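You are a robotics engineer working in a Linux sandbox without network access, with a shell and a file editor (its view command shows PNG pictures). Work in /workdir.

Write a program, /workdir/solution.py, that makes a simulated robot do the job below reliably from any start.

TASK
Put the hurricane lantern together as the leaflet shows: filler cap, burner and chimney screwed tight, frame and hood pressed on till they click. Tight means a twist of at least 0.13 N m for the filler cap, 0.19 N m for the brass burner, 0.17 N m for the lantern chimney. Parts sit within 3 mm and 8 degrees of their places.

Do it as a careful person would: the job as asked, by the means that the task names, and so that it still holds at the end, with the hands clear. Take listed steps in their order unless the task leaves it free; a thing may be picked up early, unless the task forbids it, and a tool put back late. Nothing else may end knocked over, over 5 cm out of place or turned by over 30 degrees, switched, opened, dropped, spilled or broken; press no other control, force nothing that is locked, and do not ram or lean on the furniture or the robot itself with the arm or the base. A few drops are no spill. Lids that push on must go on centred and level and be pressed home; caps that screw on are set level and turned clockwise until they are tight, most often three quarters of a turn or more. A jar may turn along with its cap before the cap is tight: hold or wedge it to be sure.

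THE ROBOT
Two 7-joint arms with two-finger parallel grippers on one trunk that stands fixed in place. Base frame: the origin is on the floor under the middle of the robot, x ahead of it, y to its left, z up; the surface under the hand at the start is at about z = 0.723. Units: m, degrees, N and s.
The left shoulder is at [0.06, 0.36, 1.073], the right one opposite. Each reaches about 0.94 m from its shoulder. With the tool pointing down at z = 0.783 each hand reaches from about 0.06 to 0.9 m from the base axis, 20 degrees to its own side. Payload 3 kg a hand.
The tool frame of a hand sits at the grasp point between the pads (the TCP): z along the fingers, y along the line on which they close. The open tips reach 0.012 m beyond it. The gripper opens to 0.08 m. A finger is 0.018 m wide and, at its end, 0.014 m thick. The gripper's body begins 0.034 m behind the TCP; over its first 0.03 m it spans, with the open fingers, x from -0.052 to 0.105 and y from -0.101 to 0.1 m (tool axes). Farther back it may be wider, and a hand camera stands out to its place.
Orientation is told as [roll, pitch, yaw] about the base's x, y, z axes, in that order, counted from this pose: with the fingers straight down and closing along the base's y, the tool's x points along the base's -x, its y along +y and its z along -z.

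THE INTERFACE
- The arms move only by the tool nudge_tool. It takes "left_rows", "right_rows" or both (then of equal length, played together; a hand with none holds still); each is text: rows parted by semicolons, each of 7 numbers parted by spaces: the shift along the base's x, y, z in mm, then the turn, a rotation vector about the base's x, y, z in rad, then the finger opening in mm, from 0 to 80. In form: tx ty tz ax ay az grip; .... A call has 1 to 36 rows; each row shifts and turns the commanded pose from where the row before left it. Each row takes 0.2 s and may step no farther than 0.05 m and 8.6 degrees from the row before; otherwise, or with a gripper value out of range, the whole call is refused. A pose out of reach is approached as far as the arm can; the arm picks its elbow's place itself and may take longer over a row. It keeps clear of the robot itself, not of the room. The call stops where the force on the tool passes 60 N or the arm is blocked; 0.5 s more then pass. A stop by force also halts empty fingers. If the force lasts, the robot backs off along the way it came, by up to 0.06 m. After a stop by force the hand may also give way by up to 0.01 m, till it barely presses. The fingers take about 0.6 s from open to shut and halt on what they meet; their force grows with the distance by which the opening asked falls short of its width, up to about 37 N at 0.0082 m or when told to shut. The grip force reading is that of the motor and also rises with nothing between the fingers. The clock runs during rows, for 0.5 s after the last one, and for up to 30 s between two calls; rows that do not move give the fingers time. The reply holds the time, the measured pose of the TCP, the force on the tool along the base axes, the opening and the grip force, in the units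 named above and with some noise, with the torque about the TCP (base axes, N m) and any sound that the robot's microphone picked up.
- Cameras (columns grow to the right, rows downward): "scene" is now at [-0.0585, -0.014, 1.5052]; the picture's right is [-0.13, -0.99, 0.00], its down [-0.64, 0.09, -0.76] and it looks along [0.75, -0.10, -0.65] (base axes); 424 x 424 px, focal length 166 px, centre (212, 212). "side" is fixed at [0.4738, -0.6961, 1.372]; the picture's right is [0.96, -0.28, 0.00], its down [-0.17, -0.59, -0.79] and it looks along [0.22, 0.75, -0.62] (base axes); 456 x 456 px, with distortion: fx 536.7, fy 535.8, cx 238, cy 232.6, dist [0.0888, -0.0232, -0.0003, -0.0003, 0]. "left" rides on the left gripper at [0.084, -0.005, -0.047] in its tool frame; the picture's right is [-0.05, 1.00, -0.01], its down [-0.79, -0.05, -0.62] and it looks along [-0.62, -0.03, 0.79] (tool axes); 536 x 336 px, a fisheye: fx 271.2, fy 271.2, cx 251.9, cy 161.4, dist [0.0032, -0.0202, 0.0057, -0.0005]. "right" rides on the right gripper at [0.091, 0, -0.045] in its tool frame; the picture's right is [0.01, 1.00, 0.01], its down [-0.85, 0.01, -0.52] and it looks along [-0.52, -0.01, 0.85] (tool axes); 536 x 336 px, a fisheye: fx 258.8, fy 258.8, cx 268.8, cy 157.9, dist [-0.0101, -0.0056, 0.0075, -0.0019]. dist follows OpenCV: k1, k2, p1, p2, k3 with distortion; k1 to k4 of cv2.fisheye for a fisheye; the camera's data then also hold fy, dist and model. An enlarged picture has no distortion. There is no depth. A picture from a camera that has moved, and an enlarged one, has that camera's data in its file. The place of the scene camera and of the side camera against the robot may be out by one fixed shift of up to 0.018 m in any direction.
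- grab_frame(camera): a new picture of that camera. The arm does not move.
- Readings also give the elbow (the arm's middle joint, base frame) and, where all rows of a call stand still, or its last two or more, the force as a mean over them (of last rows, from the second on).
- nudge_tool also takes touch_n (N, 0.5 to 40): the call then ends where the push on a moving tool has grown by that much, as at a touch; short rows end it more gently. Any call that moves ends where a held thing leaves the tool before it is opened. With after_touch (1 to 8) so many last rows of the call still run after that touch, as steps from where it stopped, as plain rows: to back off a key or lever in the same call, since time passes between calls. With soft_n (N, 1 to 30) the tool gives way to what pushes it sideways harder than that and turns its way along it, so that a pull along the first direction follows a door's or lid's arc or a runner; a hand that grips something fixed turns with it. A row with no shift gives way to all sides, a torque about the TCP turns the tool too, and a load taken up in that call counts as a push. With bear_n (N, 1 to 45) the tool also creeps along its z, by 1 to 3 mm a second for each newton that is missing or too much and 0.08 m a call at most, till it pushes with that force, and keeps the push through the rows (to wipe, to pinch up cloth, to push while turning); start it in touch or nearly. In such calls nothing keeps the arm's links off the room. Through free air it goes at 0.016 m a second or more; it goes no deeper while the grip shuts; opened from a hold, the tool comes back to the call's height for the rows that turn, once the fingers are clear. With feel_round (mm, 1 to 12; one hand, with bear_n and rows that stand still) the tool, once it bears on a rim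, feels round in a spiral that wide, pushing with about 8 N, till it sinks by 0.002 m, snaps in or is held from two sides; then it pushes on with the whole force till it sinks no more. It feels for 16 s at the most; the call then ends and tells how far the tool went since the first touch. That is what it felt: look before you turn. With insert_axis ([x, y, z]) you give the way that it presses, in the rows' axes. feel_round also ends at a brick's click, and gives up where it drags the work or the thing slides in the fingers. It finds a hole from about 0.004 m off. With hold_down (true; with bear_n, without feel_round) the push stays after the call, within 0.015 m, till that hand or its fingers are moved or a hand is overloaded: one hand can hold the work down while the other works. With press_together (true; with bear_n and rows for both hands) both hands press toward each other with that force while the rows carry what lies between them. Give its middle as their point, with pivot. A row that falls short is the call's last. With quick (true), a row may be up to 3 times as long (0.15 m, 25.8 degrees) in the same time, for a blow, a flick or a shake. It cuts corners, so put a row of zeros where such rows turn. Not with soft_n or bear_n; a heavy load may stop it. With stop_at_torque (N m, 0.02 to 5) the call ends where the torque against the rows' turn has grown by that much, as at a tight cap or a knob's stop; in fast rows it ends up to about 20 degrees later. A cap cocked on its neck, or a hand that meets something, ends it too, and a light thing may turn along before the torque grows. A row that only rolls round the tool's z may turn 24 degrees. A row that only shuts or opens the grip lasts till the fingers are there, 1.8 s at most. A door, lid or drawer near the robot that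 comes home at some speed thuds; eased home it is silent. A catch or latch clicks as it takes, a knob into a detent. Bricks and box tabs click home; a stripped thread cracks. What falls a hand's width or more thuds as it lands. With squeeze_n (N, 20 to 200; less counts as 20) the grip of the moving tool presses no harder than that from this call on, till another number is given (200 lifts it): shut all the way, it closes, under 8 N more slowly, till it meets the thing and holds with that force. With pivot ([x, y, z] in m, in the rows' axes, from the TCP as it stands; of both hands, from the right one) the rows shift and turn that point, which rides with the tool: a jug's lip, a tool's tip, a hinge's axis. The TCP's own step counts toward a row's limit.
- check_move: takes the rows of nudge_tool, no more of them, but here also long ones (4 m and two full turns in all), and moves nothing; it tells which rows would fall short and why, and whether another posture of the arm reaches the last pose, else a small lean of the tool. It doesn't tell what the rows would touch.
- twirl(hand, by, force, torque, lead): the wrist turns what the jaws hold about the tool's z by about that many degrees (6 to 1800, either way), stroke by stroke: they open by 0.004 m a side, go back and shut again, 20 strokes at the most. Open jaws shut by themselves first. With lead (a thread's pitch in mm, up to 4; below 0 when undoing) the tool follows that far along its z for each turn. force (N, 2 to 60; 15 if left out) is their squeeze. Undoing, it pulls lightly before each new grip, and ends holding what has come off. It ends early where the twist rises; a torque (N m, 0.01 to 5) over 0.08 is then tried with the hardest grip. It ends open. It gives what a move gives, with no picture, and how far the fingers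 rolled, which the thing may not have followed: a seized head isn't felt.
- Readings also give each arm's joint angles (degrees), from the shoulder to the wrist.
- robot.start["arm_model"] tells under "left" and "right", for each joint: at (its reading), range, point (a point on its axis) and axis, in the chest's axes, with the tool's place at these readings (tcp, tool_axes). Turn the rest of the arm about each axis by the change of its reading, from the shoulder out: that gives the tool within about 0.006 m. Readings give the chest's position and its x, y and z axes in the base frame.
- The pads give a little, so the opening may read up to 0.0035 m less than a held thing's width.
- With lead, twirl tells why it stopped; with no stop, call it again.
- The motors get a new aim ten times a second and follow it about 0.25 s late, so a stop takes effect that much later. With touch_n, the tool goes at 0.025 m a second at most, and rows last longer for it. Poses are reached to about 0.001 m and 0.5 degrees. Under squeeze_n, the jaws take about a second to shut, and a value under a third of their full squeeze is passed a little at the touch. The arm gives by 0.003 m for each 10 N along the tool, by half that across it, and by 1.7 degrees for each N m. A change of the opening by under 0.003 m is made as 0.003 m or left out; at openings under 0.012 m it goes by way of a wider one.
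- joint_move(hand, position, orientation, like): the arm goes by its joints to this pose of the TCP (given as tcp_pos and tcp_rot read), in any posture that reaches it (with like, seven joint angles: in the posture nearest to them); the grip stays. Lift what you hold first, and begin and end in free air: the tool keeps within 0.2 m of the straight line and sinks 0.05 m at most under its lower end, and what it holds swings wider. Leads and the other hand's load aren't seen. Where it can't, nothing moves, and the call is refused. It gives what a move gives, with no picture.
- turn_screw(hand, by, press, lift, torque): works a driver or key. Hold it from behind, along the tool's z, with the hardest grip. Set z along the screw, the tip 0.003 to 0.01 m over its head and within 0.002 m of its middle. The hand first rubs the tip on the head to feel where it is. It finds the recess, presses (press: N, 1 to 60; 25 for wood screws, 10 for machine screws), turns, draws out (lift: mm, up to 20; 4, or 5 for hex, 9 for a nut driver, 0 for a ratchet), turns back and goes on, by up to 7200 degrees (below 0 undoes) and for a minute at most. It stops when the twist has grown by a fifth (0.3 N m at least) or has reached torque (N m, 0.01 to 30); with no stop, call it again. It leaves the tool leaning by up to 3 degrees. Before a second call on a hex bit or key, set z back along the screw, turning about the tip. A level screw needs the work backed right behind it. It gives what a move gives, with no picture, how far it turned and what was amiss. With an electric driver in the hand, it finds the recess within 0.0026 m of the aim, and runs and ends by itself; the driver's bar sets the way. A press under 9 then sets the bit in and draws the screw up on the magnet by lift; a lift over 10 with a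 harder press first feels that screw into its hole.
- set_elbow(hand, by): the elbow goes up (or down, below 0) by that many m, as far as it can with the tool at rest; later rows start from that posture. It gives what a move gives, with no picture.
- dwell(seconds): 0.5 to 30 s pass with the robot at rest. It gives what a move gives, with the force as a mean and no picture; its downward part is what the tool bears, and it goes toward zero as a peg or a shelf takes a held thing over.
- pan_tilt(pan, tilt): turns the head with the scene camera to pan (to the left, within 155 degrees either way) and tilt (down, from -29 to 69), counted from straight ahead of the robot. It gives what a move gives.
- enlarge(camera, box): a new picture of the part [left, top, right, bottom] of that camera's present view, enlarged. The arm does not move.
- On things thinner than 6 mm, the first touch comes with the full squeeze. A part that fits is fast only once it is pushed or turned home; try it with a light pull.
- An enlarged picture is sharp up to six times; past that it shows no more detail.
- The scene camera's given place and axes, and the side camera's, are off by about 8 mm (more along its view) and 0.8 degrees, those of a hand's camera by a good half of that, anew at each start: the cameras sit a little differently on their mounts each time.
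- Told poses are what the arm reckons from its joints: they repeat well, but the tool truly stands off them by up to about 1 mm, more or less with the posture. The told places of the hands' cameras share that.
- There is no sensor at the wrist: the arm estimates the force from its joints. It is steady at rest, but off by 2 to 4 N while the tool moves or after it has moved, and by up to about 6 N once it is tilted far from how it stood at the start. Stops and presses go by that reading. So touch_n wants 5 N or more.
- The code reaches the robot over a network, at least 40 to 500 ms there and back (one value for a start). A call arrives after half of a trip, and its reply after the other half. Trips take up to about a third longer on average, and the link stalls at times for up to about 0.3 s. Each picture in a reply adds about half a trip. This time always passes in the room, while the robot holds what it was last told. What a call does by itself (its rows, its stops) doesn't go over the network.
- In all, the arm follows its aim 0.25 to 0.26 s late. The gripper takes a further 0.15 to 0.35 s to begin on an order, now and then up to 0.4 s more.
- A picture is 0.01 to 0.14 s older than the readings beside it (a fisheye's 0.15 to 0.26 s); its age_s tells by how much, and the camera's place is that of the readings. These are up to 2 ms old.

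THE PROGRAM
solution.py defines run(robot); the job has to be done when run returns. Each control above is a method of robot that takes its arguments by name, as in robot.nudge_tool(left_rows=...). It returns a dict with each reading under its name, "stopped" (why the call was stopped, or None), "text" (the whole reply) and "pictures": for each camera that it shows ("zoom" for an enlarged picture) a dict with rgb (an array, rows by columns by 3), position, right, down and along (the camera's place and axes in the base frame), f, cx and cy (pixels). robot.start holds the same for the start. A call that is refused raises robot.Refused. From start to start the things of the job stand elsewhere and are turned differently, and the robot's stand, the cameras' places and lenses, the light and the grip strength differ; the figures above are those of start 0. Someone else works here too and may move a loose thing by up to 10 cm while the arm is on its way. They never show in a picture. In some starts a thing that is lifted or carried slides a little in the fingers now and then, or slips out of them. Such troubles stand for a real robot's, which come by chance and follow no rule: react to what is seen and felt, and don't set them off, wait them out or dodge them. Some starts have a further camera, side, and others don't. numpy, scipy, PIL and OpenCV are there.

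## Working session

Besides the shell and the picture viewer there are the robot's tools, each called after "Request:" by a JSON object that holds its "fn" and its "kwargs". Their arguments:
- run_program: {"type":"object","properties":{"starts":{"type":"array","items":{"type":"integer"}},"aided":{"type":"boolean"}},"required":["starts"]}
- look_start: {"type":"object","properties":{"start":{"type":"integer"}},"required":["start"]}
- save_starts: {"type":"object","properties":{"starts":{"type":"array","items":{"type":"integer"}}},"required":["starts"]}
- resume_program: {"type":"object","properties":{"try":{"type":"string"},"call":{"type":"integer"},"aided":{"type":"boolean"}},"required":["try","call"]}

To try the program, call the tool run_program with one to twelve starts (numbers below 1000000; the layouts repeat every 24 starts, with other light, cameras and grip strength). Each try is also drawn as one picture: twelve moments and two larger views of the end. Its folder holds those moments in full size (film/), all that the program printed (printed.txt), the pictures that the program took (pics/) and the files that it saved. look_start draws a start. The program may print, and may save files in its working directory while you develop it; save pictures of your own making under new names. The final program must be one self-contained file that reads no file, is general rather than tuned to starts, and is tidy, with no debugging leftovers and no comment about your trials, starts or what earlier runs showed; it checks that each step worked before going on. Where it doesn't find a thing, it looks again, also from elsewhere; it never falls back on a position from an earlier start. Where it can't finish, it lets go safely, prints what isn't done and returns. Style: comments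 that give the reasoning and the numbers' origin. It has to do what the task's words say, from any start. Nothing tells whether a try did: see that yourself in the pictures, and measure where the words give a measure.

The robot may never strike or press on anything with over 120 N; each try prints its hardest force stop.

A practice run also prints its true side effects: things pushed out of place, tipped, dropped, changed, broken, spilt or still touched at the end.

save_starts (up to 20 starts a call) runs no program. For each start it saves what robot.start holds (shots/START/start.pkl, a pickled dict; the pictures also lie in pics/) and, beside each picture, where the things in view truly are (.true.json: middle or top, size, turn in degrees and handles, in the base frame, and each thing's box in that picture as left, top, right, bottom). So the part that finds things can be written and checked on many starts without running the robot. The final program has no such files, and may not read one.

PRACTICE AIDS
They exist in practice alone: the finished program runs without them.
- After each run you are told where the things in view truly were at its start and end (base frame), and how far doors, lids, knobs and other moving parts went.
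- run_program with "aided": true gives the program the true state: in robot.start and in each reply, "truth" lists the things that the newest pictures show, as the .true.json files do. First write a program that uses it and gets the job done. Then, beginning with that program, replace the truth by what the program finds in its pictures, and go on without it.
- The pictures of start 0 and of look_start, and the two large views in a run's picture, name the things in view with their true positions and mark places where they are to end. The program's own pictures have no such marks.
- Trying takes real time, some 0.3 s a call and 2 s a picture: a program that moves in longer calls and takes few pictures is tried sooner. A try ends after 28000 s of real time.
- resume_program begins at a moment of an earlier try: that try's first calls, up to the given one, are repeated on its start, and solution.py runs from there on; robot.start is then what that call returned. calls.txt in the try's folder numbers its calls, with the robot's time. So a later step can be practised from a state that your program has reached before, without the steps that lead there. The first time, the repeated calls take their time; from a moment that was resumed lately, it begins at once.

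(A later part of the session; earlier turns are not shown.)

```bash
cd /workdir && cat src/h_job.py
```

```text
# --------------------------------------------------------------------------------------
# The job: each part in the leaflet's order is put on, made fast and checked.
# --------------------------------------------------------------------------------------

STROKE = 106  # degrees that the fingers can turn round the burner without meeting the filler cap
PITCH = 2.0
ATTEMPTS = 6


class Job(Fitter):
    def __init__(self, robot):
        super().__init__(robot)
        self.placed = []  # each part that is on, with the lantern's shape and stray before it
        self.mishaps = collections.Counter()

    def upright_tool(self, part, height, turn=0.0):
        """Fingertips at this height on the part's axis, closing along the line of the sockets."""
        yaw, bearing = heading(self.lantern.pose.R[:, 1]), self.arm.bearing(self.lantern.pose.p)
        return Pose(self.seat(part, height + TIP).p, tool_axes(bearing + wrap(2 * (yaw - bearing)) / 2 + turn))

    def screw(self, part):
        """Turns the part clockwise, stroke by stroke, till it bears more than the twist asked for.
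        The hand bears down meanwhile, so that the felt holds the tank. That slips at 0.015 to 0.02 N m
        for each newton, which also spares the thread; but from 23 N on the pads may slide down."""
        self.take_over(self.nearer_arm(self.lantern.middle), part)
        arm, push, margin, gave = self.arm, 19, 0.11, False
        lowest = self.upright_tool(part, part.seat.p[2] + 2.5).p[2]
        for stroke in range(50):  # the longest thread takes 13 full ones
            foot = max(part.seat.p[2], part.lowered - stroke * PITCH * STROKE / 360)
            start = self.upright_tool(part, foot + part.turn_grip.height, STROKE / 2)
            arm.opening = part.turn_grip.width + 10
            if gave or not stroke:
                self.travel(start.moved(25 * Z))
            arm.move(start @ Pose(R=about(Z, arm.rolled(start))), start, turn=22, jaws=0, squeeze_n=200)
            if abs(arm.width + 0.7 - part.turn_grip.width) > 2.8:
                raise Trouble("it is not on its neck")
            unloaded, untwisted, borne = arm.force, arm.twist, 0
            while borne < 3:  # in a short, slow roll the torque reading seldom wanders by over 0.1 N m
                arm.press(push, unloaded)
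                if not arm.roll(8, 1.6, stop_at_torque=part.twist + margin):
                    break
                borne += 1
            tight, grown = borne == 3, max(arm.twist - untwisted, 0)
            if not (borne or gave or grown > 0.1):  # in a whole stroke it wanders more, so this stop proves nothing
                arm.roll(STROKE - arm.rolled(start), 9, stop_at_torque=0.21 - grown / 2)
            rubbed = arm.pose.p[2] < lowest  # fingertips that have slid onto the lantern feign a tight thread
            arm.ease(jaws=part.turn_grip.width + 10)
            swung = self.follow_swing(Thing(part.shape, self.seat(part, foot))) > 3
            gave = rubbed or swung
            if tight or gave:
                arm.shift(25 * Z, step=8)
            if tight and not rubbed:
                return
            if rubbed:
                push = max(push - 4, 11)
            elif swung:
                push, margin = min(push + 3, 34), max(margin - 0.02, 0.04)
            if gave:
                self.measure_lantern(part)
        raise Trouble("it does not get tight")

    def follow_swing(self, turned):
        """Finds how far the lantern has gone round, clockwise, with a part that was turned on it."""
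        view = self.arm.look(self.lantern.middle, 90).past(turned)
        before = self.lantern.pose
        swung = [before.turned(about(Z, -turn), turned.pose.p) for turn in range(-9, STROKE + 9, 3)]
        self.lantern.pose = likeliest(self.lantern.shape, [view], swung)
        self.follow_lantern([view], shift=(3, 3, FIXED))
        return wrap(heading(before.R[:, 0]) - heading(self.lantern.pose.R[:, 0]))

    def press_home(self, part):
        """Presses on the part's top with the fingertips, ever harder, till it has clicked."""
        self.take_over(self.nearer_arm(self.lantern.middle), part)
        arm = self.arm
        arm.opening = 20 if part.name == "frame" else 0  # on both sides of the collar, or on the knob
        start = self.upright_tool(part, part.lowered + part.shape.height + 5)
        self.travel(start.moved(10 * Z))
        arm.move(start)
        unloaded = arm.force
        if not arm.shift(-15 * Z, step=2, touch_n=TOUCH):
            raise Trouble("it is not on its seat")
        for push in range(12, 53, 8):  # a push fit takes 42 N at the most
            if not self.link.clicks:
                arm.press(push, unloaded, rounds=2)
        arm.move(arm.pose, start.moved(15 * Z))
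        if not self.link.clicks:
            raise Trouble("it does not click")

    def coax(self, part):
        """The plate and the guard fall the last of their way, out of the fingers' reach, and may catch
        on one side. That side is pushed: the plate's down, the guard's inward, off the plate's rim."""
        self.take_over(self.nearer_arm(self.lantern.middle), part)
        arm, inward = self.arm, unit(part.pose.axis * [1, 1, 0])
        edge = part.pose(2 * part.shape.middle) - part.shape.radius * swing(Z, part.pose.axis) @ inward
        if part.name == "guard":  # it drops in after 3 mm, and would meet the globe after 8
            first, last = edge - 13 * inward - 6 * Z, edge - 3.8 * inward - 6 * Z
        else:
            first, last = edge + 3 * inward + 5 * Z, np.r_[(edge + 3 * inward)[:2], self.seat(part, 0).p[2]]
            last[2] += part.seat.p[2] + part.shape.height
        tools = [Pose(first - TIP * R[:, 2], R) for turn in (0, 180) for lean in (0, 8)
                 for R in [tool_axes(heading(inward) + turn, lean)]]
        arm.opening = 0
        self.travel(tools[np.argmin(self.relief(part).costs(arm, tools, 0) + awkwardness(arm, tools))])
        arm.shift(last - first, step=1, touch_n=TOUCH)
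        arm.shift(first - last, step=2)

    def inspect(self, part, leeway=2.0):
        """Looks for the part on the lantern, from two sides. Tells whether it is "home" (or no more than
        leeway over it), "askew" or "missing"."""
        views = [view.past(*self.standing(part)) for view in self.measure_lantern(part)]
        home, top = self.lantern.pose @ part.seat, 2 * part.shape.middle  # its top shows best
        found = max((fit(part.shape, views, home.moved(high * Z), tilt=3) for high in (0, 5, 12)),
                    key=lambda found: found.support)
        *aside, high = found.pose(top) - home(top)
        if found.support < 0.55 * part.clarity or high < -3:  # what lies that deep is the part under it
            return "missing"
        part.pose = found.pose
        return "home" if high < leeway and np.hypot(*aside) < 2.7 and found.pose.tilt < 5 else "askew"

    def add(self, part):
        """Puts a part on, unless an earlier attempt has done so, makes it fast and checks that it is home."""
        to_go = part.lowered - part.seat.p[2] if part.twist or part.clicks else 0
        state = self.inspect(part, 2.0 + to_go) if part.handled else "missing"
        if state == "missing" or (state == "askew" and not part.off_axis):
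            self.link.clicks = 0
            self.put_on(part)
        if part.twist:
            self.screw(part)
        if part.clicks and not self.link.clicks:
            self.press_home(part)
        state = self.inspect(part)
        for _ in range(4):
            if state == "askew" and part.off_axis:
                self.coax(part)
                state = self.inspect(part)
        if state != "home":
            raise Trouble(f"it is {state}")
        self.adopt(part)

    def adopt(self, part):
        """From now on the part counts as part of the lantern."""
        lantern = self.lantern
        self.placed.append((part, lantern.shape, self.stray))
        lantern.shape = lantern.shape.joined(part.shape, part.seat, firmly=part.twist or part.clicks)
        self.loose.remove(part)
        self.stray = lantern.pose.local(part.middle) * [1, 1, 0] * (part.name in ("cone", "plate", "globe"))
        if part.name == "cap":  # it leaves no room for a finger on its side of the neck
            lantern.azimuths = lantern.azimuths[abs(wrap(2 * lantern.azimuths)) > 60]
        if part.name == "burner":  # it covers the neck, so the tank is now carried by its tube
            lantern.grips = [Grip(1.0, part.seat.p[2] + part.grips[0].height, part.grips[0].width)]
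        if part.name == "cone":
            lantern.grips = []

    def recheck(self):
        """Till the frame is on, a mishap may knock off the guard, the globe or the plate. Each proves those under it."""
        while self.placed and self.placed[-1][0].name in ("guard", "globe", "plate"):
            part, self.lantern.shape, self.stray = self.placed.pop()
            self.loose.insert(0, part)
            if self.inspect(part) == "home":
                return self.adopt(part)

    def advance(self):
        """The next step. The tank may have swung round with the cap or the burner."""
        if self.loose[0].name in ("cap", "burner", "wick") and not self.loose[0].handled:
            self.move_tank()
        self.add(self.loose[0])

    def persist(self, name):
        """Tries the next step till it works. After a mishap: let go, and look the table over afresh."""
        for attempt in range(ATTEMPTS - self.mishaps[name]):
            try:
                if attempt:
                    self.let_go()
                if not self.board:
                    self.set_up(SURVEYS[attempt % 2])
                elif attempt:
                    views = self.survey(SURVEYS[(attempt - 1) % 2])
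                    self.recheck()
                    self.find_parts(views)
                return self.advance()
            except Trouble as trouble:
                self.mishaps[name] += 1
                print(f"{self.load.name if self.load else name}: {trouble}")
        raise Trouble(name)

    def assemble(self):
        while self.loose:
            self.persist(self.loose[0].name)


def run(robot):
    job = Job(robot)
    try:
        job.assemble()
        print("The lantern is together.")
    except Trouble:
        print("Not put on:", ", ".join(part.name for part in job.loose))
    for _ in range(3):
        try:
            job.let_go()
            return job.park(job.arm)
        except Trouble as trouble:
            print(f"drawing the hands back: {trouble}")
```

```bash
cd /workdir && cat src/f_bench.py
```

```text
# --------------------------------------------------------------------------------------
# The bench: what stands where, and how a hand gets about over it.
# --------------------------------------------------------------------------------------

TABLE_Z = 723.0  # as the task tells it, good to 10 mm; the tank's foot then tells it better
# Where the cameras go to look the table over (x, y, height over it), and where to if that was not enough.
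SURVEYS = [[(560, 390, 397), (560, 180, 397), (560, -230, 397), (560, -30, 397)],
           [(610, 500, 380), (590, 290, 380), (560, 80, 380), (610, -340, 380), (590, -130, 380)]]
ANY_TURN = range(0, 360, 6)
ODD_TILTS = (20, 45, 70, 110, 135, 160)  # of a part that leans on something


class Relief:
    """The height of everything on the table, in cells of 2 mm: tight, and with room to spare."""
    XS, YS = np.arange(200, 1150, 2), np.arange(-800, 900, 2)

    def __init__(self, board, things, clear=None):
        cells = grid(self.XS, self.YS, [0]).reshape(len(self.XS), -1, 3)
        along, across, _ = np.moveaxis(board.pose.local(cells), -1, 0)
        half = board.shape.cloud.max(0)
        behind, beside = along - half[0], abs(across) - half[1]
        ground = board.pose.p[2] - BOARD_THICKNESS * ((abs(along) > half[0]) | (beside > 0))
        tops = np.zeros(ground.shape, np.float32)
        for thing in things:
            np.maximum.at(tops, self.cell(thing.cloud), thing.cloud[:, 2])
        # What stands round the board is not charted. Whatever is beside it is taken for 65 mm
        # high, and behind it the leaflet for leaning back; but none of it stands where a part does.
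        uncharted = np.maximum(65 * (beside > 20), np.clip(2.2 * (behind - 25), 0, 260))
        prop = 0
        if clear is not None:
            beyond = (cells - clear.pose(2 * clear.shape.middle))[..., :2] @ unit(clear.pose.axis[:2])
            prop = uncharted * clear.propped * (beyond > -1)
            uncharted = uncharted * (np.linalg.norm((cells - clear.middle)[..., :2], axis=-1) > clear.shape.radius + 20)
        disc = cv2.getStructuringElement(cv2.MORPH_ELLIPSE, (13, 13))
        self.tight = np.maximum(ground + prop, cv2.dilate(tops, np.ones((3, 3))))
        self.doubtful = ground + uncharted
        self.roomy = np.maximum(self.doubtful, cv2.dilate(tops, disc) + 6)

    def cell(self, points):
        return tuple(np.clip((points[..., k] - axis[0] + 1) // 2, 0, len(axis) - 1).astype(np.int16)
                     for k, axis in enumerate((self.XS, self.YS)))

    def depths(self, points):
        """How deep points lie under the tight relief, and under the roomy one."""
        cell = self.cell(points)
        return self.tight[cell] - points[..., 2], self.roomy[cell] - points[..., 2]

    def costs(self, arm, poses, opening):
        """How bad each tool pose is: about 1 for being a little cramped, endless out of reach."""
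        joints, slack = arm.solve(poses)
        costs = np.full(len(poses), np.inf)
        good = np.flatnonzero(slack > 4)
        if len(good):
            bulk = arm.bulk([poses[k] for k in good], joints[good], hand_points(opening))
            tight, roomy = self.depths(bulk)
            doubtful = self.doubtful[self.cell(bulk)] - bulk[..., 2]
            costs[good] = (25 * np.clip(tight.max(1), 0, 30) + np.clip(roomy, 0, 8).sum(1) / 100
                           + 10 * ramp(doubtful.max(1), 0, 30) + 3 * ramp(slack[good], 25, 4) ** 2)
        return costs


class Bench:
    def __init__(self, robot):
        self.link = Link(robot)
        self.arms = [Arm(self.link, "left"), Arm(self.link, "right")]
        self.arm = self.arms[0]  # the one at work; the other is parked
        # The tank with all that has been put on it, and the parts that are still to go on.
        self.lantern, *self.loose = make_parts(1.0)
        self.board = self.stands = None
        self.load = self.hold = None  # the part in the hand, and its pose in the tool's axes
        self.measured_by = None  # the arm that measured the lantern's pose last

    # ---- getting about

    def standing(self, but=None):
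        things = [self.lantern, self.stands, *self.loose]
        return [thing for thing in things if thing and thing.pose and thing not in (but, self.load)]

    def relief(self, but=None):
        board = self.board or Thing(make_board(2.0)[0], Pose([650, 0, TABLE_Z + 15]))
        return Relief(board, self.standing(but), but)

    def travel(self, goal, arm=None):
        """Up as far as need be, across and down. The tool turns as it would if the joints went
        straight from one posture to the other, which keeps the wrist off its stops."""
        arm = arm or self.arm
        start = arm.pose
        first, last = arm.solve([start, goal])[0]
        count = 2 + int(max(start.gap(goal)[0] / 25, np.degrees(abs(last - first)[4:].max()) / 7))
        shares = np.linspace(0, 1, count)
        joints = first + shares[:, None] * (last - first)
        path = [Pose(start.toward(goal, share).p, R) for share, R in zip(shares, arm.chain(joints)[1])]
        points = np.vstack([hand_points(opening) for opening in np.linspace(arm.width, arm.opening, 3)])
        if self.load:
            points = np.vstack([points, self.hold(self.load.shape.cloud)])
        depths = self.relief().depths(arm.bulk(path, arm.solve(path)[0], points))[1].max(1)
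        heights = np.array([pose.p[2] for pose in path])
        needs = heights + depths + 10
        if self.load:  # kept low for as long as can be, it comes to less harm if it falls
            rises = np.maximum.accumulate(np.r_[heights[0], needs, heights[-1], heights[-1]])[3:] - heights
        else:
            rises = np.maximum(needs[needs > heights].max(initial=0) - heights, 0)
        path = [pose.moved(rise * Z) for pose, rise in zip(path, rises)]
        # Coming down at 60 mm a second, the hand stops short of 120 N on something unforeseen.
        path += [goal.moved(rise * Z) for rise in (36, 24, 12) if rise < rises[-1]]
        arm.move(*path, goal, step=26 if self.load else 40)
        arm.aim = arm.aim.toward(arm.pose, 0.25)  # in free air, errors of this reckoning fade

    def park(self, arm):
        """Beside the table, out of the other arm's way."""
        pose = Pose([450, 420 * arm.side, TABLE_Z + 290], tool_axes(0))
        if arm.pose.gap(pose)[0] > 20:
            self.travel(pose, arm)

    def use(self, arm):
        for other in self.arms:
            if other is not arm:
                self.park(other)
        self.arm = arm
        arm.raise_elbow()

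    def nearer_arm(self, point):
        return min(self.arms, key=lambda arm: arm.distance(point))

    # ---- close looks

    def look_from(self, thing, turn, distance=190, margin=12):
        """A picture of a thing from one side (turn) of the arm's bearing: as steep and as near as
        the arm's reach and the things in the way allow."""
        arm, middle, radius = self.arm, thing.middle, thing.shape.extent + margin
        poses, wishes = [], []
        for more, lean, aside in itertools.product((0, 40, 90, 150), (0, 10, 20, 30, 40), (0, -15, 15, 40)):
            R = tool_axes(arm.bearing(middle) + turn + aside * np.sign(turn), lean)
            ray = R @ about(Y, -28) @ Z  # midway between the picture's upper edge and the fingertips
            poses.append(Pose(middle - (max(distance, 2.5 * radius) + more) * ray - R @ arm.camera_seat.p, R))
            wishes.append(more / 50 + abs(lean - 5) / 15 + abs(aside) / 15)
        sights = np.linspace(middle, [pose(arm.camera_seat.p) for pose in poses], 60)
        blocked = (self.relief(thing).depths(sights)[0] > 0).any(0)
        costs = self.relief().costs(arm, poses, arm.opening) + wishes + 6 * blocked
        if not np.isfinite(costs.min()):
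            raise Trouble("it is too far away to look at")
        self.travel(poses[costs.argmin()])
        return arm.look(middle, radius)

    def look_round(self, thing, margin=12):
        self.arm.opening = 80
        return [self.look_from(thing, turn, margin=margin) for turn in (-25, 25)]

    def locate(self, part):
        """Measures a loose part from two sides. If it may have tumbled, how it lies is settled afresh."""
        tumbled = part.handled or part.fallen
        views = [view.past(*self.standing(part)) for view in self.look_round(part, 30 if tumbled else 12)]
        guesses = [part.pose]
        if tumbled:
            steps = np.arange(-25, 26, 2)
            floor = grid(steps, steps, (-1.5, 1.5)) + [*part.middle[:2], part.cloud[:, 2].min()]
            guesses += search(part.shape, views, floor, orientations(part.shape, {*part.rests, *ODD_TILTS}), slack=2)
            guesses += [part.flipped(guess) for guess in guesses]
        fits = [fit(part.shape, views, guess, blurs=WIDE) for guess in guesses]
        # If it has only been nudged, a fit tends to lean toward it, and does better from there.
        fits.append(fit(part.shape, views, part.pose.moved(fits[0].pose(part.shape.middle) - part.middle), blurs=WIDE))
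        found = max(fits, key=lambda found: found.evidence)
        if part.name == "guard" and found.pose.axis @ (Z - 0.3 * X) < 0:  # its ends are alike: the handier is its top
            found.pose = part.flipped(found.pose)
        upright = found.pose.tilt < 3
        if upright:
            found = fit(part.shape, views, Pose(found.pose.p, swing(found.pose.axis, Z) @ found.pose.R), tilt=FIXED)
        if found.support < 0.6 * part.clarity:
            part.mistaken.append(part.pose)
            raise Trouble("it is not where it was seen")
        part.pose = levelled(found.pose) if part.shape.is_round else found.pose

    def measure_lantern(self, newest=None):
        """Measures the lantern from two sides, with the part that has just been put on it in view."""
        lantern = self.lantern
        added = [Thing(newest.shape, lantern.pose @ newest.seat)] if newest else []
        whole = Thing(lantern.shape.joined(newest.shape, newest.seat), lantern.pose) if newest else lantern
        views = self.look_round(whole)
        self.follow_lantern([view.past(*added) for view in views], ANY_TURN)
        self.measured_by = self.arm
        return views

    def follow_lantern(self, views, turns=(), **options):
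        found = self.fit_lantern(views, turns, **options)
        if found.support < 0.25:
            raise Trouble("the lantern is not where it was seen")
        self.lantern.pose = found.pose

    def fit_lantern(self, views, turns, **options):
        """If it may have turned by one of these angles: first its axis, then which way round it stands."""
        shape, guess = self.lantern.shape, self.lantern.pose
        if turns:
            axis = fit(shape.core(), views, guess, blurs=(6, 4, 2.5, 1.5), tilt=FIXED, **options).pose
            guess = likeliest(shape, views, [axis @ Pose(R=about(Z, turn)) for turn in turns], blur=2)
        return fit(shape, views, guess, blurs=WIDE, tilt=FIXED, **options)

    def calibrate(self, arm, first):
        """Finds how a hand's camera truly sits, from its own fingers and from the tank, far and near.
        The first hand also measures the tank's size, which is returned."""
        self.use(arm)
        views, fingers = [], []
        for turn, distance, arm.opening in ((0, 330, 10), (-35, 190, 40), (35, 190, 80)):
            views.append(self.look_from(self.lantern, turn, distance))
            view = arm.look(arm.pose(-8 * Z), arm.width / 2 + 34, at_fingers=True)
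            fingers.append((view, finger_outline(arm.width), arm.pose))
        steps = np.arange(-13, 14)
        shifts = grid(steps, steps, 1.3 * steps)
        hits, tried = sum(view.tally_edges(shape, pose.p - shifts @ view.told.R.T, pose.R, 0.6)
                          for view, shape, pose in fingers)
        arm.mount.error = np.r_[shifts[np.argmax(hits / (tried + 60))], 0, 0, 0]
        freedom = {"scale_spread": 0.03} if first else {"shift": 0.3}
        guess = self.fit_lantern(views, ANY_TURN, **freedom).pose if first else self.lantern.pose
        found = fit(self.lantern.shape, views, guess, blurs=(2, 1.2, 1.2, 0.7, 0.7, 0.4, 0.25, 0.25), tilt=FIXED,
                    mount=arm.mount, anchors=fingers, **freedom)
        if found.support < 0.4:
            raise Trouble("what looked like the tank is something else")
        self.lantern.pose, self.measured_by = found.pose, arm
        return found.scale

    # ---- looking the table over

    def scan(self, viewpoints):
        """Four enlarged pictures from each viewpoint, with the fingers leaned back out of the way."""
        views, R = [], tool_axes(0, -8)
        for x, y, height in viewpoints:
            eye = np.array([x, y, TABLE_Z + height])
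            self.use(self.nearer_arm(eye))
            self.arm.opening = 80
            self.travel(Pose(eye - R @ self.arm.camera_seat.p, R))
            views += [self.arm.look(spot, 140) for spot in grid((x + 70, x + 265), (y - 110, y + 110), [TABLE_Z])]
        for arm in self.arms:
            arm.mount.tint = np.median([chroma(view.rgb[::8, ::8]) for view in views if view.mount is arm.mount], (0, 1, 2))
        return views

    def floor(self, step, lift=0.0, zones=("board", "beside")):
        """Points all over these zones of the table. The third is "behind", where the leaflet stands."""
        if not self.board:
            return grid(np.arange(495, 990, step), np.arange(-540, 720, step), [TABLE_Z + BOARD_THICKNESS])
        points = grid(np.arange(480, 1010, step), np.arange(-540, 720, step), [self.board.pose.p[2] + lift])
        own, half = self.board.pose.local(points)[:, :2], self.board.shape.cloud.max(0)[:2]
        zone = np.select([(abs(own) < half).all(1), own[:, 0] < half[0] + 30], ["board", "beside"], "behind")
        points[zone != "board", 2] -= BOARD_THICKNESS
        return points[np.isin(zone, zones)]

    def find_lantern(self, views):
        core = self.lantern.shape.core()
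        poses = search(core, views, self.floor(4), [np.eye(3)], slack=4 if self.board else 7, count=1)
        if not poses:
            raise Trouble("the tank is nowhere to be seen")
        self.lantern.pose = poses[0]

    def set_up(self, viewpoints):
        """Finds the tank, checks both cameras on it, and then finds the board and the parts."""
        views = self.scan(viewpoints)
        self.lantern, *self.loose = make_parts(1.0)
        self.find_lantern(views)
        near, far = sorted(self.arms, key=lambda arm: arm.distance(self.lantern.middle))
        scale, pose = self.calibrate(near, first=True), self.lantern.pose
        self.lantern, *self.loose = make_parts(scale)
        self.lantern.pose = pose
        self.calibrate(far, first=False)
        for view in views:
            view.clue_maps.clear()

        rim, stands = make_board(scale)
        floor = pose.p + grid(np.arange(-130, 100, 5), np.arange(-200, 200, 5), [0])
        poses = search(rim, views, floor, [about(Z, turn) for turn in np.arange(-15, 16, 1.5)], slack=4, count=1)
        found = fit(rim, views, poses[0], blurs=(3, 2, 1), shift=(10, 10, FIXED), tilt=FIXED) if poses else None
        if not found or found.support < 0.3:
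            raise Trouble("the felt board is nowhere to be seen")
        self.board, self.stands = Thing(rim, found.pose), Thing(stands, found.pose)
        self.find_parts(views)

    def survey(self, viewpoints):
        """Looks the table over again, after something has been moved or dropped. Finds the lantern,
        and returns the pictures."""
        views = self.scan(viewpoints)
        self.find_lantern(views)
        self.follow_lantern(showing(views, self.lantern.middle), ANY_TURN)
        self.measured_by = None
        return views

    def find_parts(self, views):
        """The big, plainly seen parts come first, so that their knobs are not taken for small parts.
        A merit is about 0.6 for the true part and under 0.3 for a chance likeness."""
        views = [view.past(self.lantern) for view in views]
        for view in views:
            view.erase(self.lantern)
            view.erase(Thing(Shape(self.stands.shape.bodies[:3]), self.stands.pose))  # the empty ones
        for part in sorted(self.loose, key=lambda part: (part.name == "globe", -part.shape.extent)):
            pose, merit = None, 0.2
            for likelihood, pictures, guesses in self.guesses(part, views):
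                for guess in guesses:
                    seeing = showing(pictures, guess(part.shape.middle))
                    found = fit(part.shape, seeing, guess, blurs=(3, 2, 1.2, 0.7, 0.5), shift=(10, 10, 2)).pose
                    doubts = sum(found.gap(wrong)[0] < part.shape.extent for wrong in part.mistaken)
                    doubts += abs(found.tilt - guess.tilt) / 20
                    worth = likelihood * likeness(part.shape, seeing, found) / part.clarity * 0.7 ** doubts
                    if worth > merit:
                        pose, merit = found, worth
                if merit > 0.34:
                    break
            part.pose = pose
            for view in views if merit > 0.3 else ():
                view.erase(part)

    def guesses(self, part, views):
        """Poses to try, the likelier ones first, with the pictures to try them in. The frame mostly lies on its
        side and the plate on its stand. Else a part stands, unless it has fallen or leans on something. Behind
        the board, it may well be one of the leaflet's drawings. Out of the hand, it may have fallen on the lantern."""
        step = 4 if part.name == "frame" else 2.5

        def resting(tilts, **where):
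            return search(part.shape, views, self.floor(step, **where), orientations(part.shape, tilts), step)

        if part.pose:
            yield 1.0, views, [part.pose]
        if part.name in ("frame", "plate"):
            yield 1.0, views, resting(part.rests[:1], lift=14 * (part.name == "plate"))
        yield 1.0, views, resting([0])
        yield 1.0 if part.handled else 0.75, views, resting(part.rests, zones=["board"])
        yield 0.7, views, resting(part.rests, zones=["beside"])
        yield 0.85, views, resting(ODD_TILTS)
        yield 0.6, views, resting({0, part.rests[0]}, zones=["behind"])
        if part.handled:
            self.use(self.nearer_arm(self.lantern.middle))
            views = [view.past(self.lantern) for view in self.look_round(self.lantern, part.shape.extent)]
            for view in views:
                view.erase(self.lantern, faces=False)
            steps = np.arange(-75, 76, step)
            turns = orientations(part.shape, {0, *part.rests, *ODD_TILTS})
            yield 1.0, views, search(part.shape, views, self.lantern.pose.p + grid(steps, steps, [0]), turns, step,
                                     relief=Relief(self.board, [self.lantern]))


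def showing(views, point):
    return [view for view in views if view.shows(point[None])[0]]
```

```bash
cd /workdir && cat src/c_parts.py src/a_geometry.py
```

```text
# --------------------------------------------------------------------------------------
# The lantern's parts, measured in close-ups of a lantern whose tank is 118 mm across.
# All parts of one lantern share one scale, which is measured on the tank.
# --------------------------------------------------------------------------------------

SOCKET_X = 48.9  # the frame's two sockets lie on the tank's x axis,
FILLER_Y = -41.2  # the filler neck on its y axis
BOARD_THICKNESS = 6.5
TIP = 12.0  # the fingertips reach so far beyond the TCP


def bore(radius, depth):
    """The start of a profile whose foot is hollow."""
    return [(0, depth, 0), (radius, depth, 0), (radius, 0, 1)]


def frame_leg(side):
    path = [(SOCKET_X, 14.5), (SOCKET_X, 23.1), (55.5, 38.2), (55.5, 84.1), (45.0, 103.0), (30.0, 103.4)]
    pin = Lathe("blue", [(0, 0, 0), (3.5, 0, 1), (4.3, 1.2, 0), (4.3, 14.5, 0)], Pose(side * SOCKET_X * X))
    return [pin] + tube("blue", 4.7, [(side * x, 0, z) for x, z in path])


SHAPES = {
    "tank": Shape([
        Lathe("blue", [(0, 0, 0), (59.6, 0, 1), (59.6, 2, 0), (57.4, 6, 0), (57.4, 28.9, 0), (58.9, 29.7, 1),
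                       (57.0, 31.9, 1), (0, 31.9, 0)]),
        Lathe("brass", [(9.7, 31.9, 1), (9.7, 43.9, 1), (6.7, 43.9, 1), (6.7, 31.9, 0)]),
        Lathe("brass", [(6.3, 31.9, 1), (6.3, 39.5, 0), (5.5, 40.7, 0), (4.6, 40.7, 1), (0, 40.7, 0)],
              Pose(FILLER_Y * Y)),
        *(Lathe("blue", [(7.7, 31.9, 1), (7.7, 45.8, 1), (4.9, 45.6, 1), (4.9, 31.9, 0)], Pose(side * SOCKET_X * X))
          for side in (1, -1))], is_round=False),
    "cap": Shape([Lathe("brass", [*bore(7.4, 9), (10.9, 0, 1), (10.9, 11.4, 0), (9.8, 14.1, 1), (0, 14.1, 0)])]),
    "burner": Shape([Lathe("brass", [*bore(10.7, 12), (16.5, 0, 1), (16.4, 17.8, 1), (7.4, 18.3, 1), (7.4, 30.0, 1),
                                     (4.3, 29.7, 1), (4.3, 15, 0)])]),
    "wick": Shape([
        Lathe("steel", [(0, 0, 0), (3.0, 0, 0), (3.7, 2, 0), (3.7, 35.2, 0)]),
        Lathe("brass", [(3.7, 35.2, 0), (6.4, 35.2, 1), (6.4, 45.9, 1), (3.4, 45.9, 1)]),
        Lathe("dark", [(3.4, 45.9, 0), (3.4, 50.0, 0), (2.3, 51.6, 0), (0, 51.6, 0)])]),
    "cone": Shape([Lathe("steel", [*bore(18.4, 30), (23.9, 0, 1), (23.9, 24.6, 1), (19.7, 24.6, 1), (19.7, 31.8, 0),
                                   (17.7, 40.8, 0), (11.0, 48.6, 1), (8.5, 48.6, 1)]),
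                   Lathe("dark", [(8.5, 48.6, 0), (0, 48.6, 0)])]),
    "plate": Shape([Lathe("blue", [(20.3, 0, 1), (41.4, 0, 1), (41.4, 8.6, 1), (39.6, 8.6, 1), (39.6, 2.4, 1),
                                   (25.0, 2.4, 1), (25.0, 8.6, 1), (23.1, 8.6, 1), (23.1, 2.4, 1), (20.3, 2.4, 1),
                                   (20.3, 0, 0)])]),
    "globe": Shape([Lathe("clear", [(28.7, 0, 1), (28.7, 6.5, 0), (32.3, 15.0, 0), (33.9, 21.7, 0), (34.7, 28.0, 0),
                                    (33.0, 40.8, 0), (24.7, 64.0, 0), (24.7, 72.4, 1), (22.2, 72.4, 1)])]),
    "guard": Shape([ring("steel", 36.6, 38.7, 0, 2.2), ring("steel", 36.6, 38.7, 45.3, 47.5)]),
    "frame": Shape([
        Lathe("blue", [(26.0, 95.6, 1), (29.3, 95.6, 1), (29.3, 108.8, 1), (18.1, 108.8, 0)]),
        Lathe("brass", [(18.1, 108.8, 1), (18.1, 116.3, 1), (15.0, 116.3, 1), (15.0, 103.8, 0)]),
        *frame_leg(1), *frame_leg(-1)], is_round=False),
    "chimney": Shape([Lathe("blue", [*bore(19.1, 20), (23.3, 0, 1), (23.3, 21.9, 0), (22.2, 24.6, 1), (6.6, 24.7, 1)]),
                      Lathe("steel", [(6.6, 24.7, 0), (6.6, 30.6, 0), (5.6, 32.2, 1), (0, 32.2, 0)])]),
    "hood": Shape([Lathe("blue", [*bore(7.0, 8), (27.7, 0, 1), (27.7, 3.8, 1), (10.1, 14.3, 0), (4.7, 14.3, 1)]),
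                   Lathe("brass", [(4.7, 14.3, 0), (4.7, 21.0, 0), (9.5, 21.0, 1), (9.5, 26.7, 0), (7.4, 28.7, 0),
                                   (0, 28.7, 0)])]),
}


class Grip:
    """Where the fingers hold a part by its top end: how far down the pads may come over its foot, how wide
    it is there, and how far that is from its axis (the plate and the guard are wider than the jaws open).
    short: how much sooner than with its highest grip the fingers then meet what it goes on
    spare: how much wider than it the jaws open
    feel:  how much deeper the fingers go, to feel for what it stands on
    shy:   how much less far across it they come, to keep off what it lies on
    """
    LEANS = (0, 10, 20, 30, 40, 50, 60, 72, 85, -15, -30, -45, -60, -72)
    PIVOT = Y  # the tool's axis that lies square to the part's

    def __init__(self, scale, height, width, off_axis=0.0, short=0.0, spare=15, feel=0, shy=0, leans=None):
        self.height, self.width, self.off_axis, self.short = scale * np.array([height, width, off_axis, short])
        self.opening, self.feel, self.shy, self.leans = min(self.width + spare, 80), feel, shy, leans or self.LEANS

    def grasp(self, azimuth, lean):
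        """The tool's pose in the part's own axes. The more the fingers lean, the nearer the pads'
        low corner comes to the line of contact, so that the pads still cover it."""
        R = tool_axes(azimuth, lean)
        ahead = about(Z, azimuth) @ X * (1 if lean >= 0 else -1)
        corner = self.height * Z + ahead * (np.interp(abs(lean), [0, 20, 45, 90], [-9, -3, 0, 4.5]) - self.shy)
        return Pose(corner - R @ [9 if lean >= 0 else -9, -self.off_axis, TIP], R)


class BodyGrip(Grip):
    """For a fallen part, from its side or its foot: its thickest place lies 6 mm inside the fingertips."""
    LEANS = (*range(-170, -60, 10), *range(70, 190, 10))

    def grasp(self, azimuth, lean):
        R = tool_axes(azimuth, lean)
        return Pose(self.height * Z - R @ [0, -self.off_axis, TIP - 6 + self.shy], R)


class EndGrip(Grip):
    """For a fallen part, from end to end. The fingertips come as near to its axis as off_axis."""
    LEANS, PIVOT = (90, -90), X

    def grasp(self, azimuth, lean):
        R = about(Z, azimuth) @ about(X, lean) @ DOWN
        return Pose(self.height * Z - R @ [0, 0, TIP + self.off_axis], R)


def levelled(pose):
    """A round part's pose with its x axis level, so that one of its grasps is level too."""
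    return Pose(pose.p, about(Z, heading(pose.axis) + 90) @ about(X, pose.tilt) if pose.tilt > 0.1 else np.eye(3))


class Part(Thing):
    """A part and how it is handled.
    heights: of its foot over the tank's foot as it meets its mate, as far as the hand can lower
             it, and at home
    grips:   to put it on with, the better one first; spare_grips are for picking it up after a fall
    rests:   the tilts at which its outline lets it lie steady
    twist:   what the task calls tight (N m); turn_grip is the grip for that
    """

    def __init__(self, scale, name, heights, grips, spare_grips=(), rests=(0,), twist=0, turn_grip=None, clicks=False):
        super().__init__(SHAPES[name].scaled(scale))
        self.name, self.rests, self.twist, self.clicks = name, rests, twist, clicks
        self.entry, self.lowered, home = scale * np.array(heights)
        self.seat = Pose([0, scale * FILLER_Y * (name == "cap"), home])
        self.grips, self.spare_grips, self.turn_grip = grips, spare_grips, turn_grip or grips[0]
        self.off_axis = grips[0].off_axis > 0
        self.azimuths = np.array([90, 270]) if name == "frame" else np.arange(0, 360, 15)
        self.squeeze = 20 if name == "globe" else 200  # the gentlest grip for glass
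        # The share of its edges that shows in a good picture: less of glass and of thin wire.
        self.clarity = {"globe": 0.35, "guard": 0.5, "plate": 0.55}.get(name, 0.65)
        self.handled = False  # it has been in the hand
        self.mistaken = []  # where something else was taken for it

    @property
    def fallen(self):
        """It could stand, but does not."""
        return self.rests[0] == 0 and self.pose.tilt > 40

    @property
    def usable_grips(self):
        """From above, no finger gets into a ring that has fallen on its side."""
        if self.pose.tilt < 40:
            return self.grips
        return [*self.spare_grips, *([] if self.off_axis else self.grips)]

    def rest_from(self, tilt):
        """The rest that it topples to. Its balance is a guess, so this errs toward the worse; but the guard is squat."""
        return min(self.rests, key=lambda rest: abs(rest - tilt - (-5 if self.name == "guard" else 14)))

    def settled(self, pose, ground):
        R = about(unit(np.cross(Z, pose.axis)), self.rest_from(pose.tilt) - pose.tilt) @ pose.R
        settled = Pose([*pose(self.shape.middle)[:2], ground] + self.shape.rest(R), R)
        return levelled(settled) if self.shape.is_round else settled

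    def flipped(self, pose):
        return pose.turned(about(pose.R[:, 0], 180), pose(self.shape.middle))


def make_parts(scale):
    """In the leaflet's order."""
    part, grip = (functools.partial(kind, scale) for kind in (Part, Grip))
    body, ends = (functools.partial(kind, scale, spare=9) for kind in (BodyGrip, EndGrip))
    return [
        part("tank", (0, 0, 0), [grip(33.9, 19.4)]),
        part("cap", (40.7, 35.5, 32.0), [grip(6.0, 21.8)], [body(3.5, 21.8, shy=2), ends(7.0, 14.1, -4.0)],
             (0, 88, 180), twist=0.13),
        part("burner", (43.9, 38.2, 32.4), [grip(19.8, 14.8)], [body(8.0, 33.0), ends(15.0, 30.0, -10.0)],
             (0, 90, 128, 180), twist=0.19, turn_grip=grip(8.0, 33.0)),
        part("wick", (62.4, 27.2, 27.2),
             [grip(37.2, 12.8), grip(27.0, 12.8, short=6.0, spare=9, shy=6.5, leans=(45, 55, -45, -55)),
              grip(22.0, 12.8, short=17.2)],
             [body(40.5, 12.8, shy=2.8), body(10.0, 7.4, shy=4.1), ends(25.8, 51.6, -2.0)], (86,)),
        part("cone", (79.0, 32.0, 32.0), [grip(16.0, 47.8)], [body(12.0, 47.8)], (0, 92, 180)),
        # The plate's hole leaves a finger little room, and only 2 mm of its rims stand over its stand's peg.
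        part("plate", (80.6, 76.5, 56.6),
             [grip(6.3, 18.3, 32.2, spare=10, feel=4, leans=(0,)), grip(3.6, 18.3, 32.2, short=2.7, spare=10)],
             [body(-2.0, 22.0, 30.3, shy=2)], (0, 180)),
        part("globe", (65.2, 59.3, 59.3), [grip(65.0, 49.4)], [body(28.0, 69.4, shy=2)], (0, 103, 180)),
        part("guard", (131.7, 93.0, 59.3), [grip(41.0, 3.3, 37.7)], [ends(23.8, 47.5, 29.0)], (0, 90)),
        part("frame", (45.8, 33.3, 32.0), [grip(110.0, 36.2)],
             [body(65.0, 9.4, 55.5, leans=(80, 95, 110, 125, -80, -95, -110, -125))], (74, 180), clicks=True),
        part("chimney", (148.3, 145.5, 141.0), [grip(12.0, 46.6)], [body(9.0, 46.6)], (0, 90, 155, 180), twist=0.17),
        part("hood", (173.2, 167.2, 165.8), [grip(18.0, 19.0)], [body(1.9, 55.4)], (0, 128, 180), clicks=True),
    ]


def make_board(scale):
    """The felt board's wooden rim, and the stands that are fixed on it."""
    corners = np.array([(1, 1, 0), (1, -1, 0), (-1, -1, 0), (-1, 1, 0), (1, 1, 0)])
    lines = [corners[k:k + 2] * half for k in range(4) for half in ((138, 333, 0), (132, 327, 0))]
    stands = [ring("wood", 1, radius, 0, height, Pose([x, y, 0]))
              for x, y, radius, height in ((-80, 257, 7, 37), (-78, -160, 9, 16), (-78, -258, 9, 16), (49, 267, 27, 14))]
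    return Shape([Lines(scale * np.array(lines))], is_round=False), Shape(stands).scaled(scale)
import collections
import contextlib
import copy
import functools
import itertools
import re

import cv2
import numpy as np
from scipy.spatial import cKDTree
from scipy.spatial.transform import Rotation

# --------------------------------------------------------------------------------------
# Geometry. Lengths are in mm and angles in degrees, except where the robot is called.
# --------------------------------------------------------------------------------------

X, Y, Z = np.eye(3)
DOWN = np.diag([-1.0, 1.0, -1.0])  # the tool's axes at roll = pitch = yaw = 0


def unit(v):
    return v / (np.linalg.norm(v, axis=-1, keepdims=True) + 1e-12)


def rot(vector):
    return Rotation.from_rotvec(vector).as_matrix()


def rotvec(matrix):
    return Rotation.from_matrix(matrix).as_rotvec()


def about(axis, angle):
    return rot(np.asarray(axis, float) * np.radians(angle))


def angle_between(a, b):
    return float(np.degrees(np.arctan2(np.linalg.norm(np.cross(a, b)), np.dot(a, b))))


def swing(a, b):
    """The smallest rotation that takes direction a to direction b."""
    axis = np.cross(a, b)
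    if np.linalg.norm(axis) < 1e-9:
        axis = np.cross(a, X if abs(unit(a)[0]) < 0.9 else Y)
    return about(unit(axis), angle_between(a, b))


def heading(v):
    return float(np.degrees(np.arctan2(v[1], v[0])))


def wrap(angle):
    return (angle + 180.0) % 360.0 - 180.0


def tool_axes(yaw, lean=0.0):
    """Fingers down, then leaned about their closing line away from the hand's camera."""
    return about(Z, yaw) @ about(Y, -lean) @ DOWN


class Pose:
    """A rigid placement: origin p, axes in the columns of R."""

    def __init__(self, p=(0, 0, 0), R=np.eye(3)):
        self.p = np.array(p, float)
        self.R = np.array(R, float)

    def __matmul__(self, other):
        return Pose(self.p + self.R @ other.p, self.R @ other.R)

    def __call__(self, points):
        return np.asarray(points) @ self.R.T + self.p

    def local(self, points):
        return (np.asarray(points) - self.p) @ self.R

    def inverse(self):
        return Pose(-self.p @ self.R, self.R.T)

    def moved(self, shift):
        return Pose(self.p + shift, self.R)

    def turned(self, R, centre):
        return Pose(centre + R @ (self.p - centre), R @ self.R)

    def toward(self, other, share):
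        return Pose(self.p + share * (other.p - self.p),
                    rot(share * rotvec(other.R @ self.R.T)) @ self.R)

    def gap(self, other):
        """Distance and angle to another pose."""
        return (float(np.linalg.norm(other.p - self.p)),
                float(np.degrees(np.linalg.norm(rotvec(other.R @ self.R.T)))))

    @property
    def axis(self):
        return self.R[:, 2]

    @property
    def tilt(self):
        return angle_between(self.axis, Z)
```

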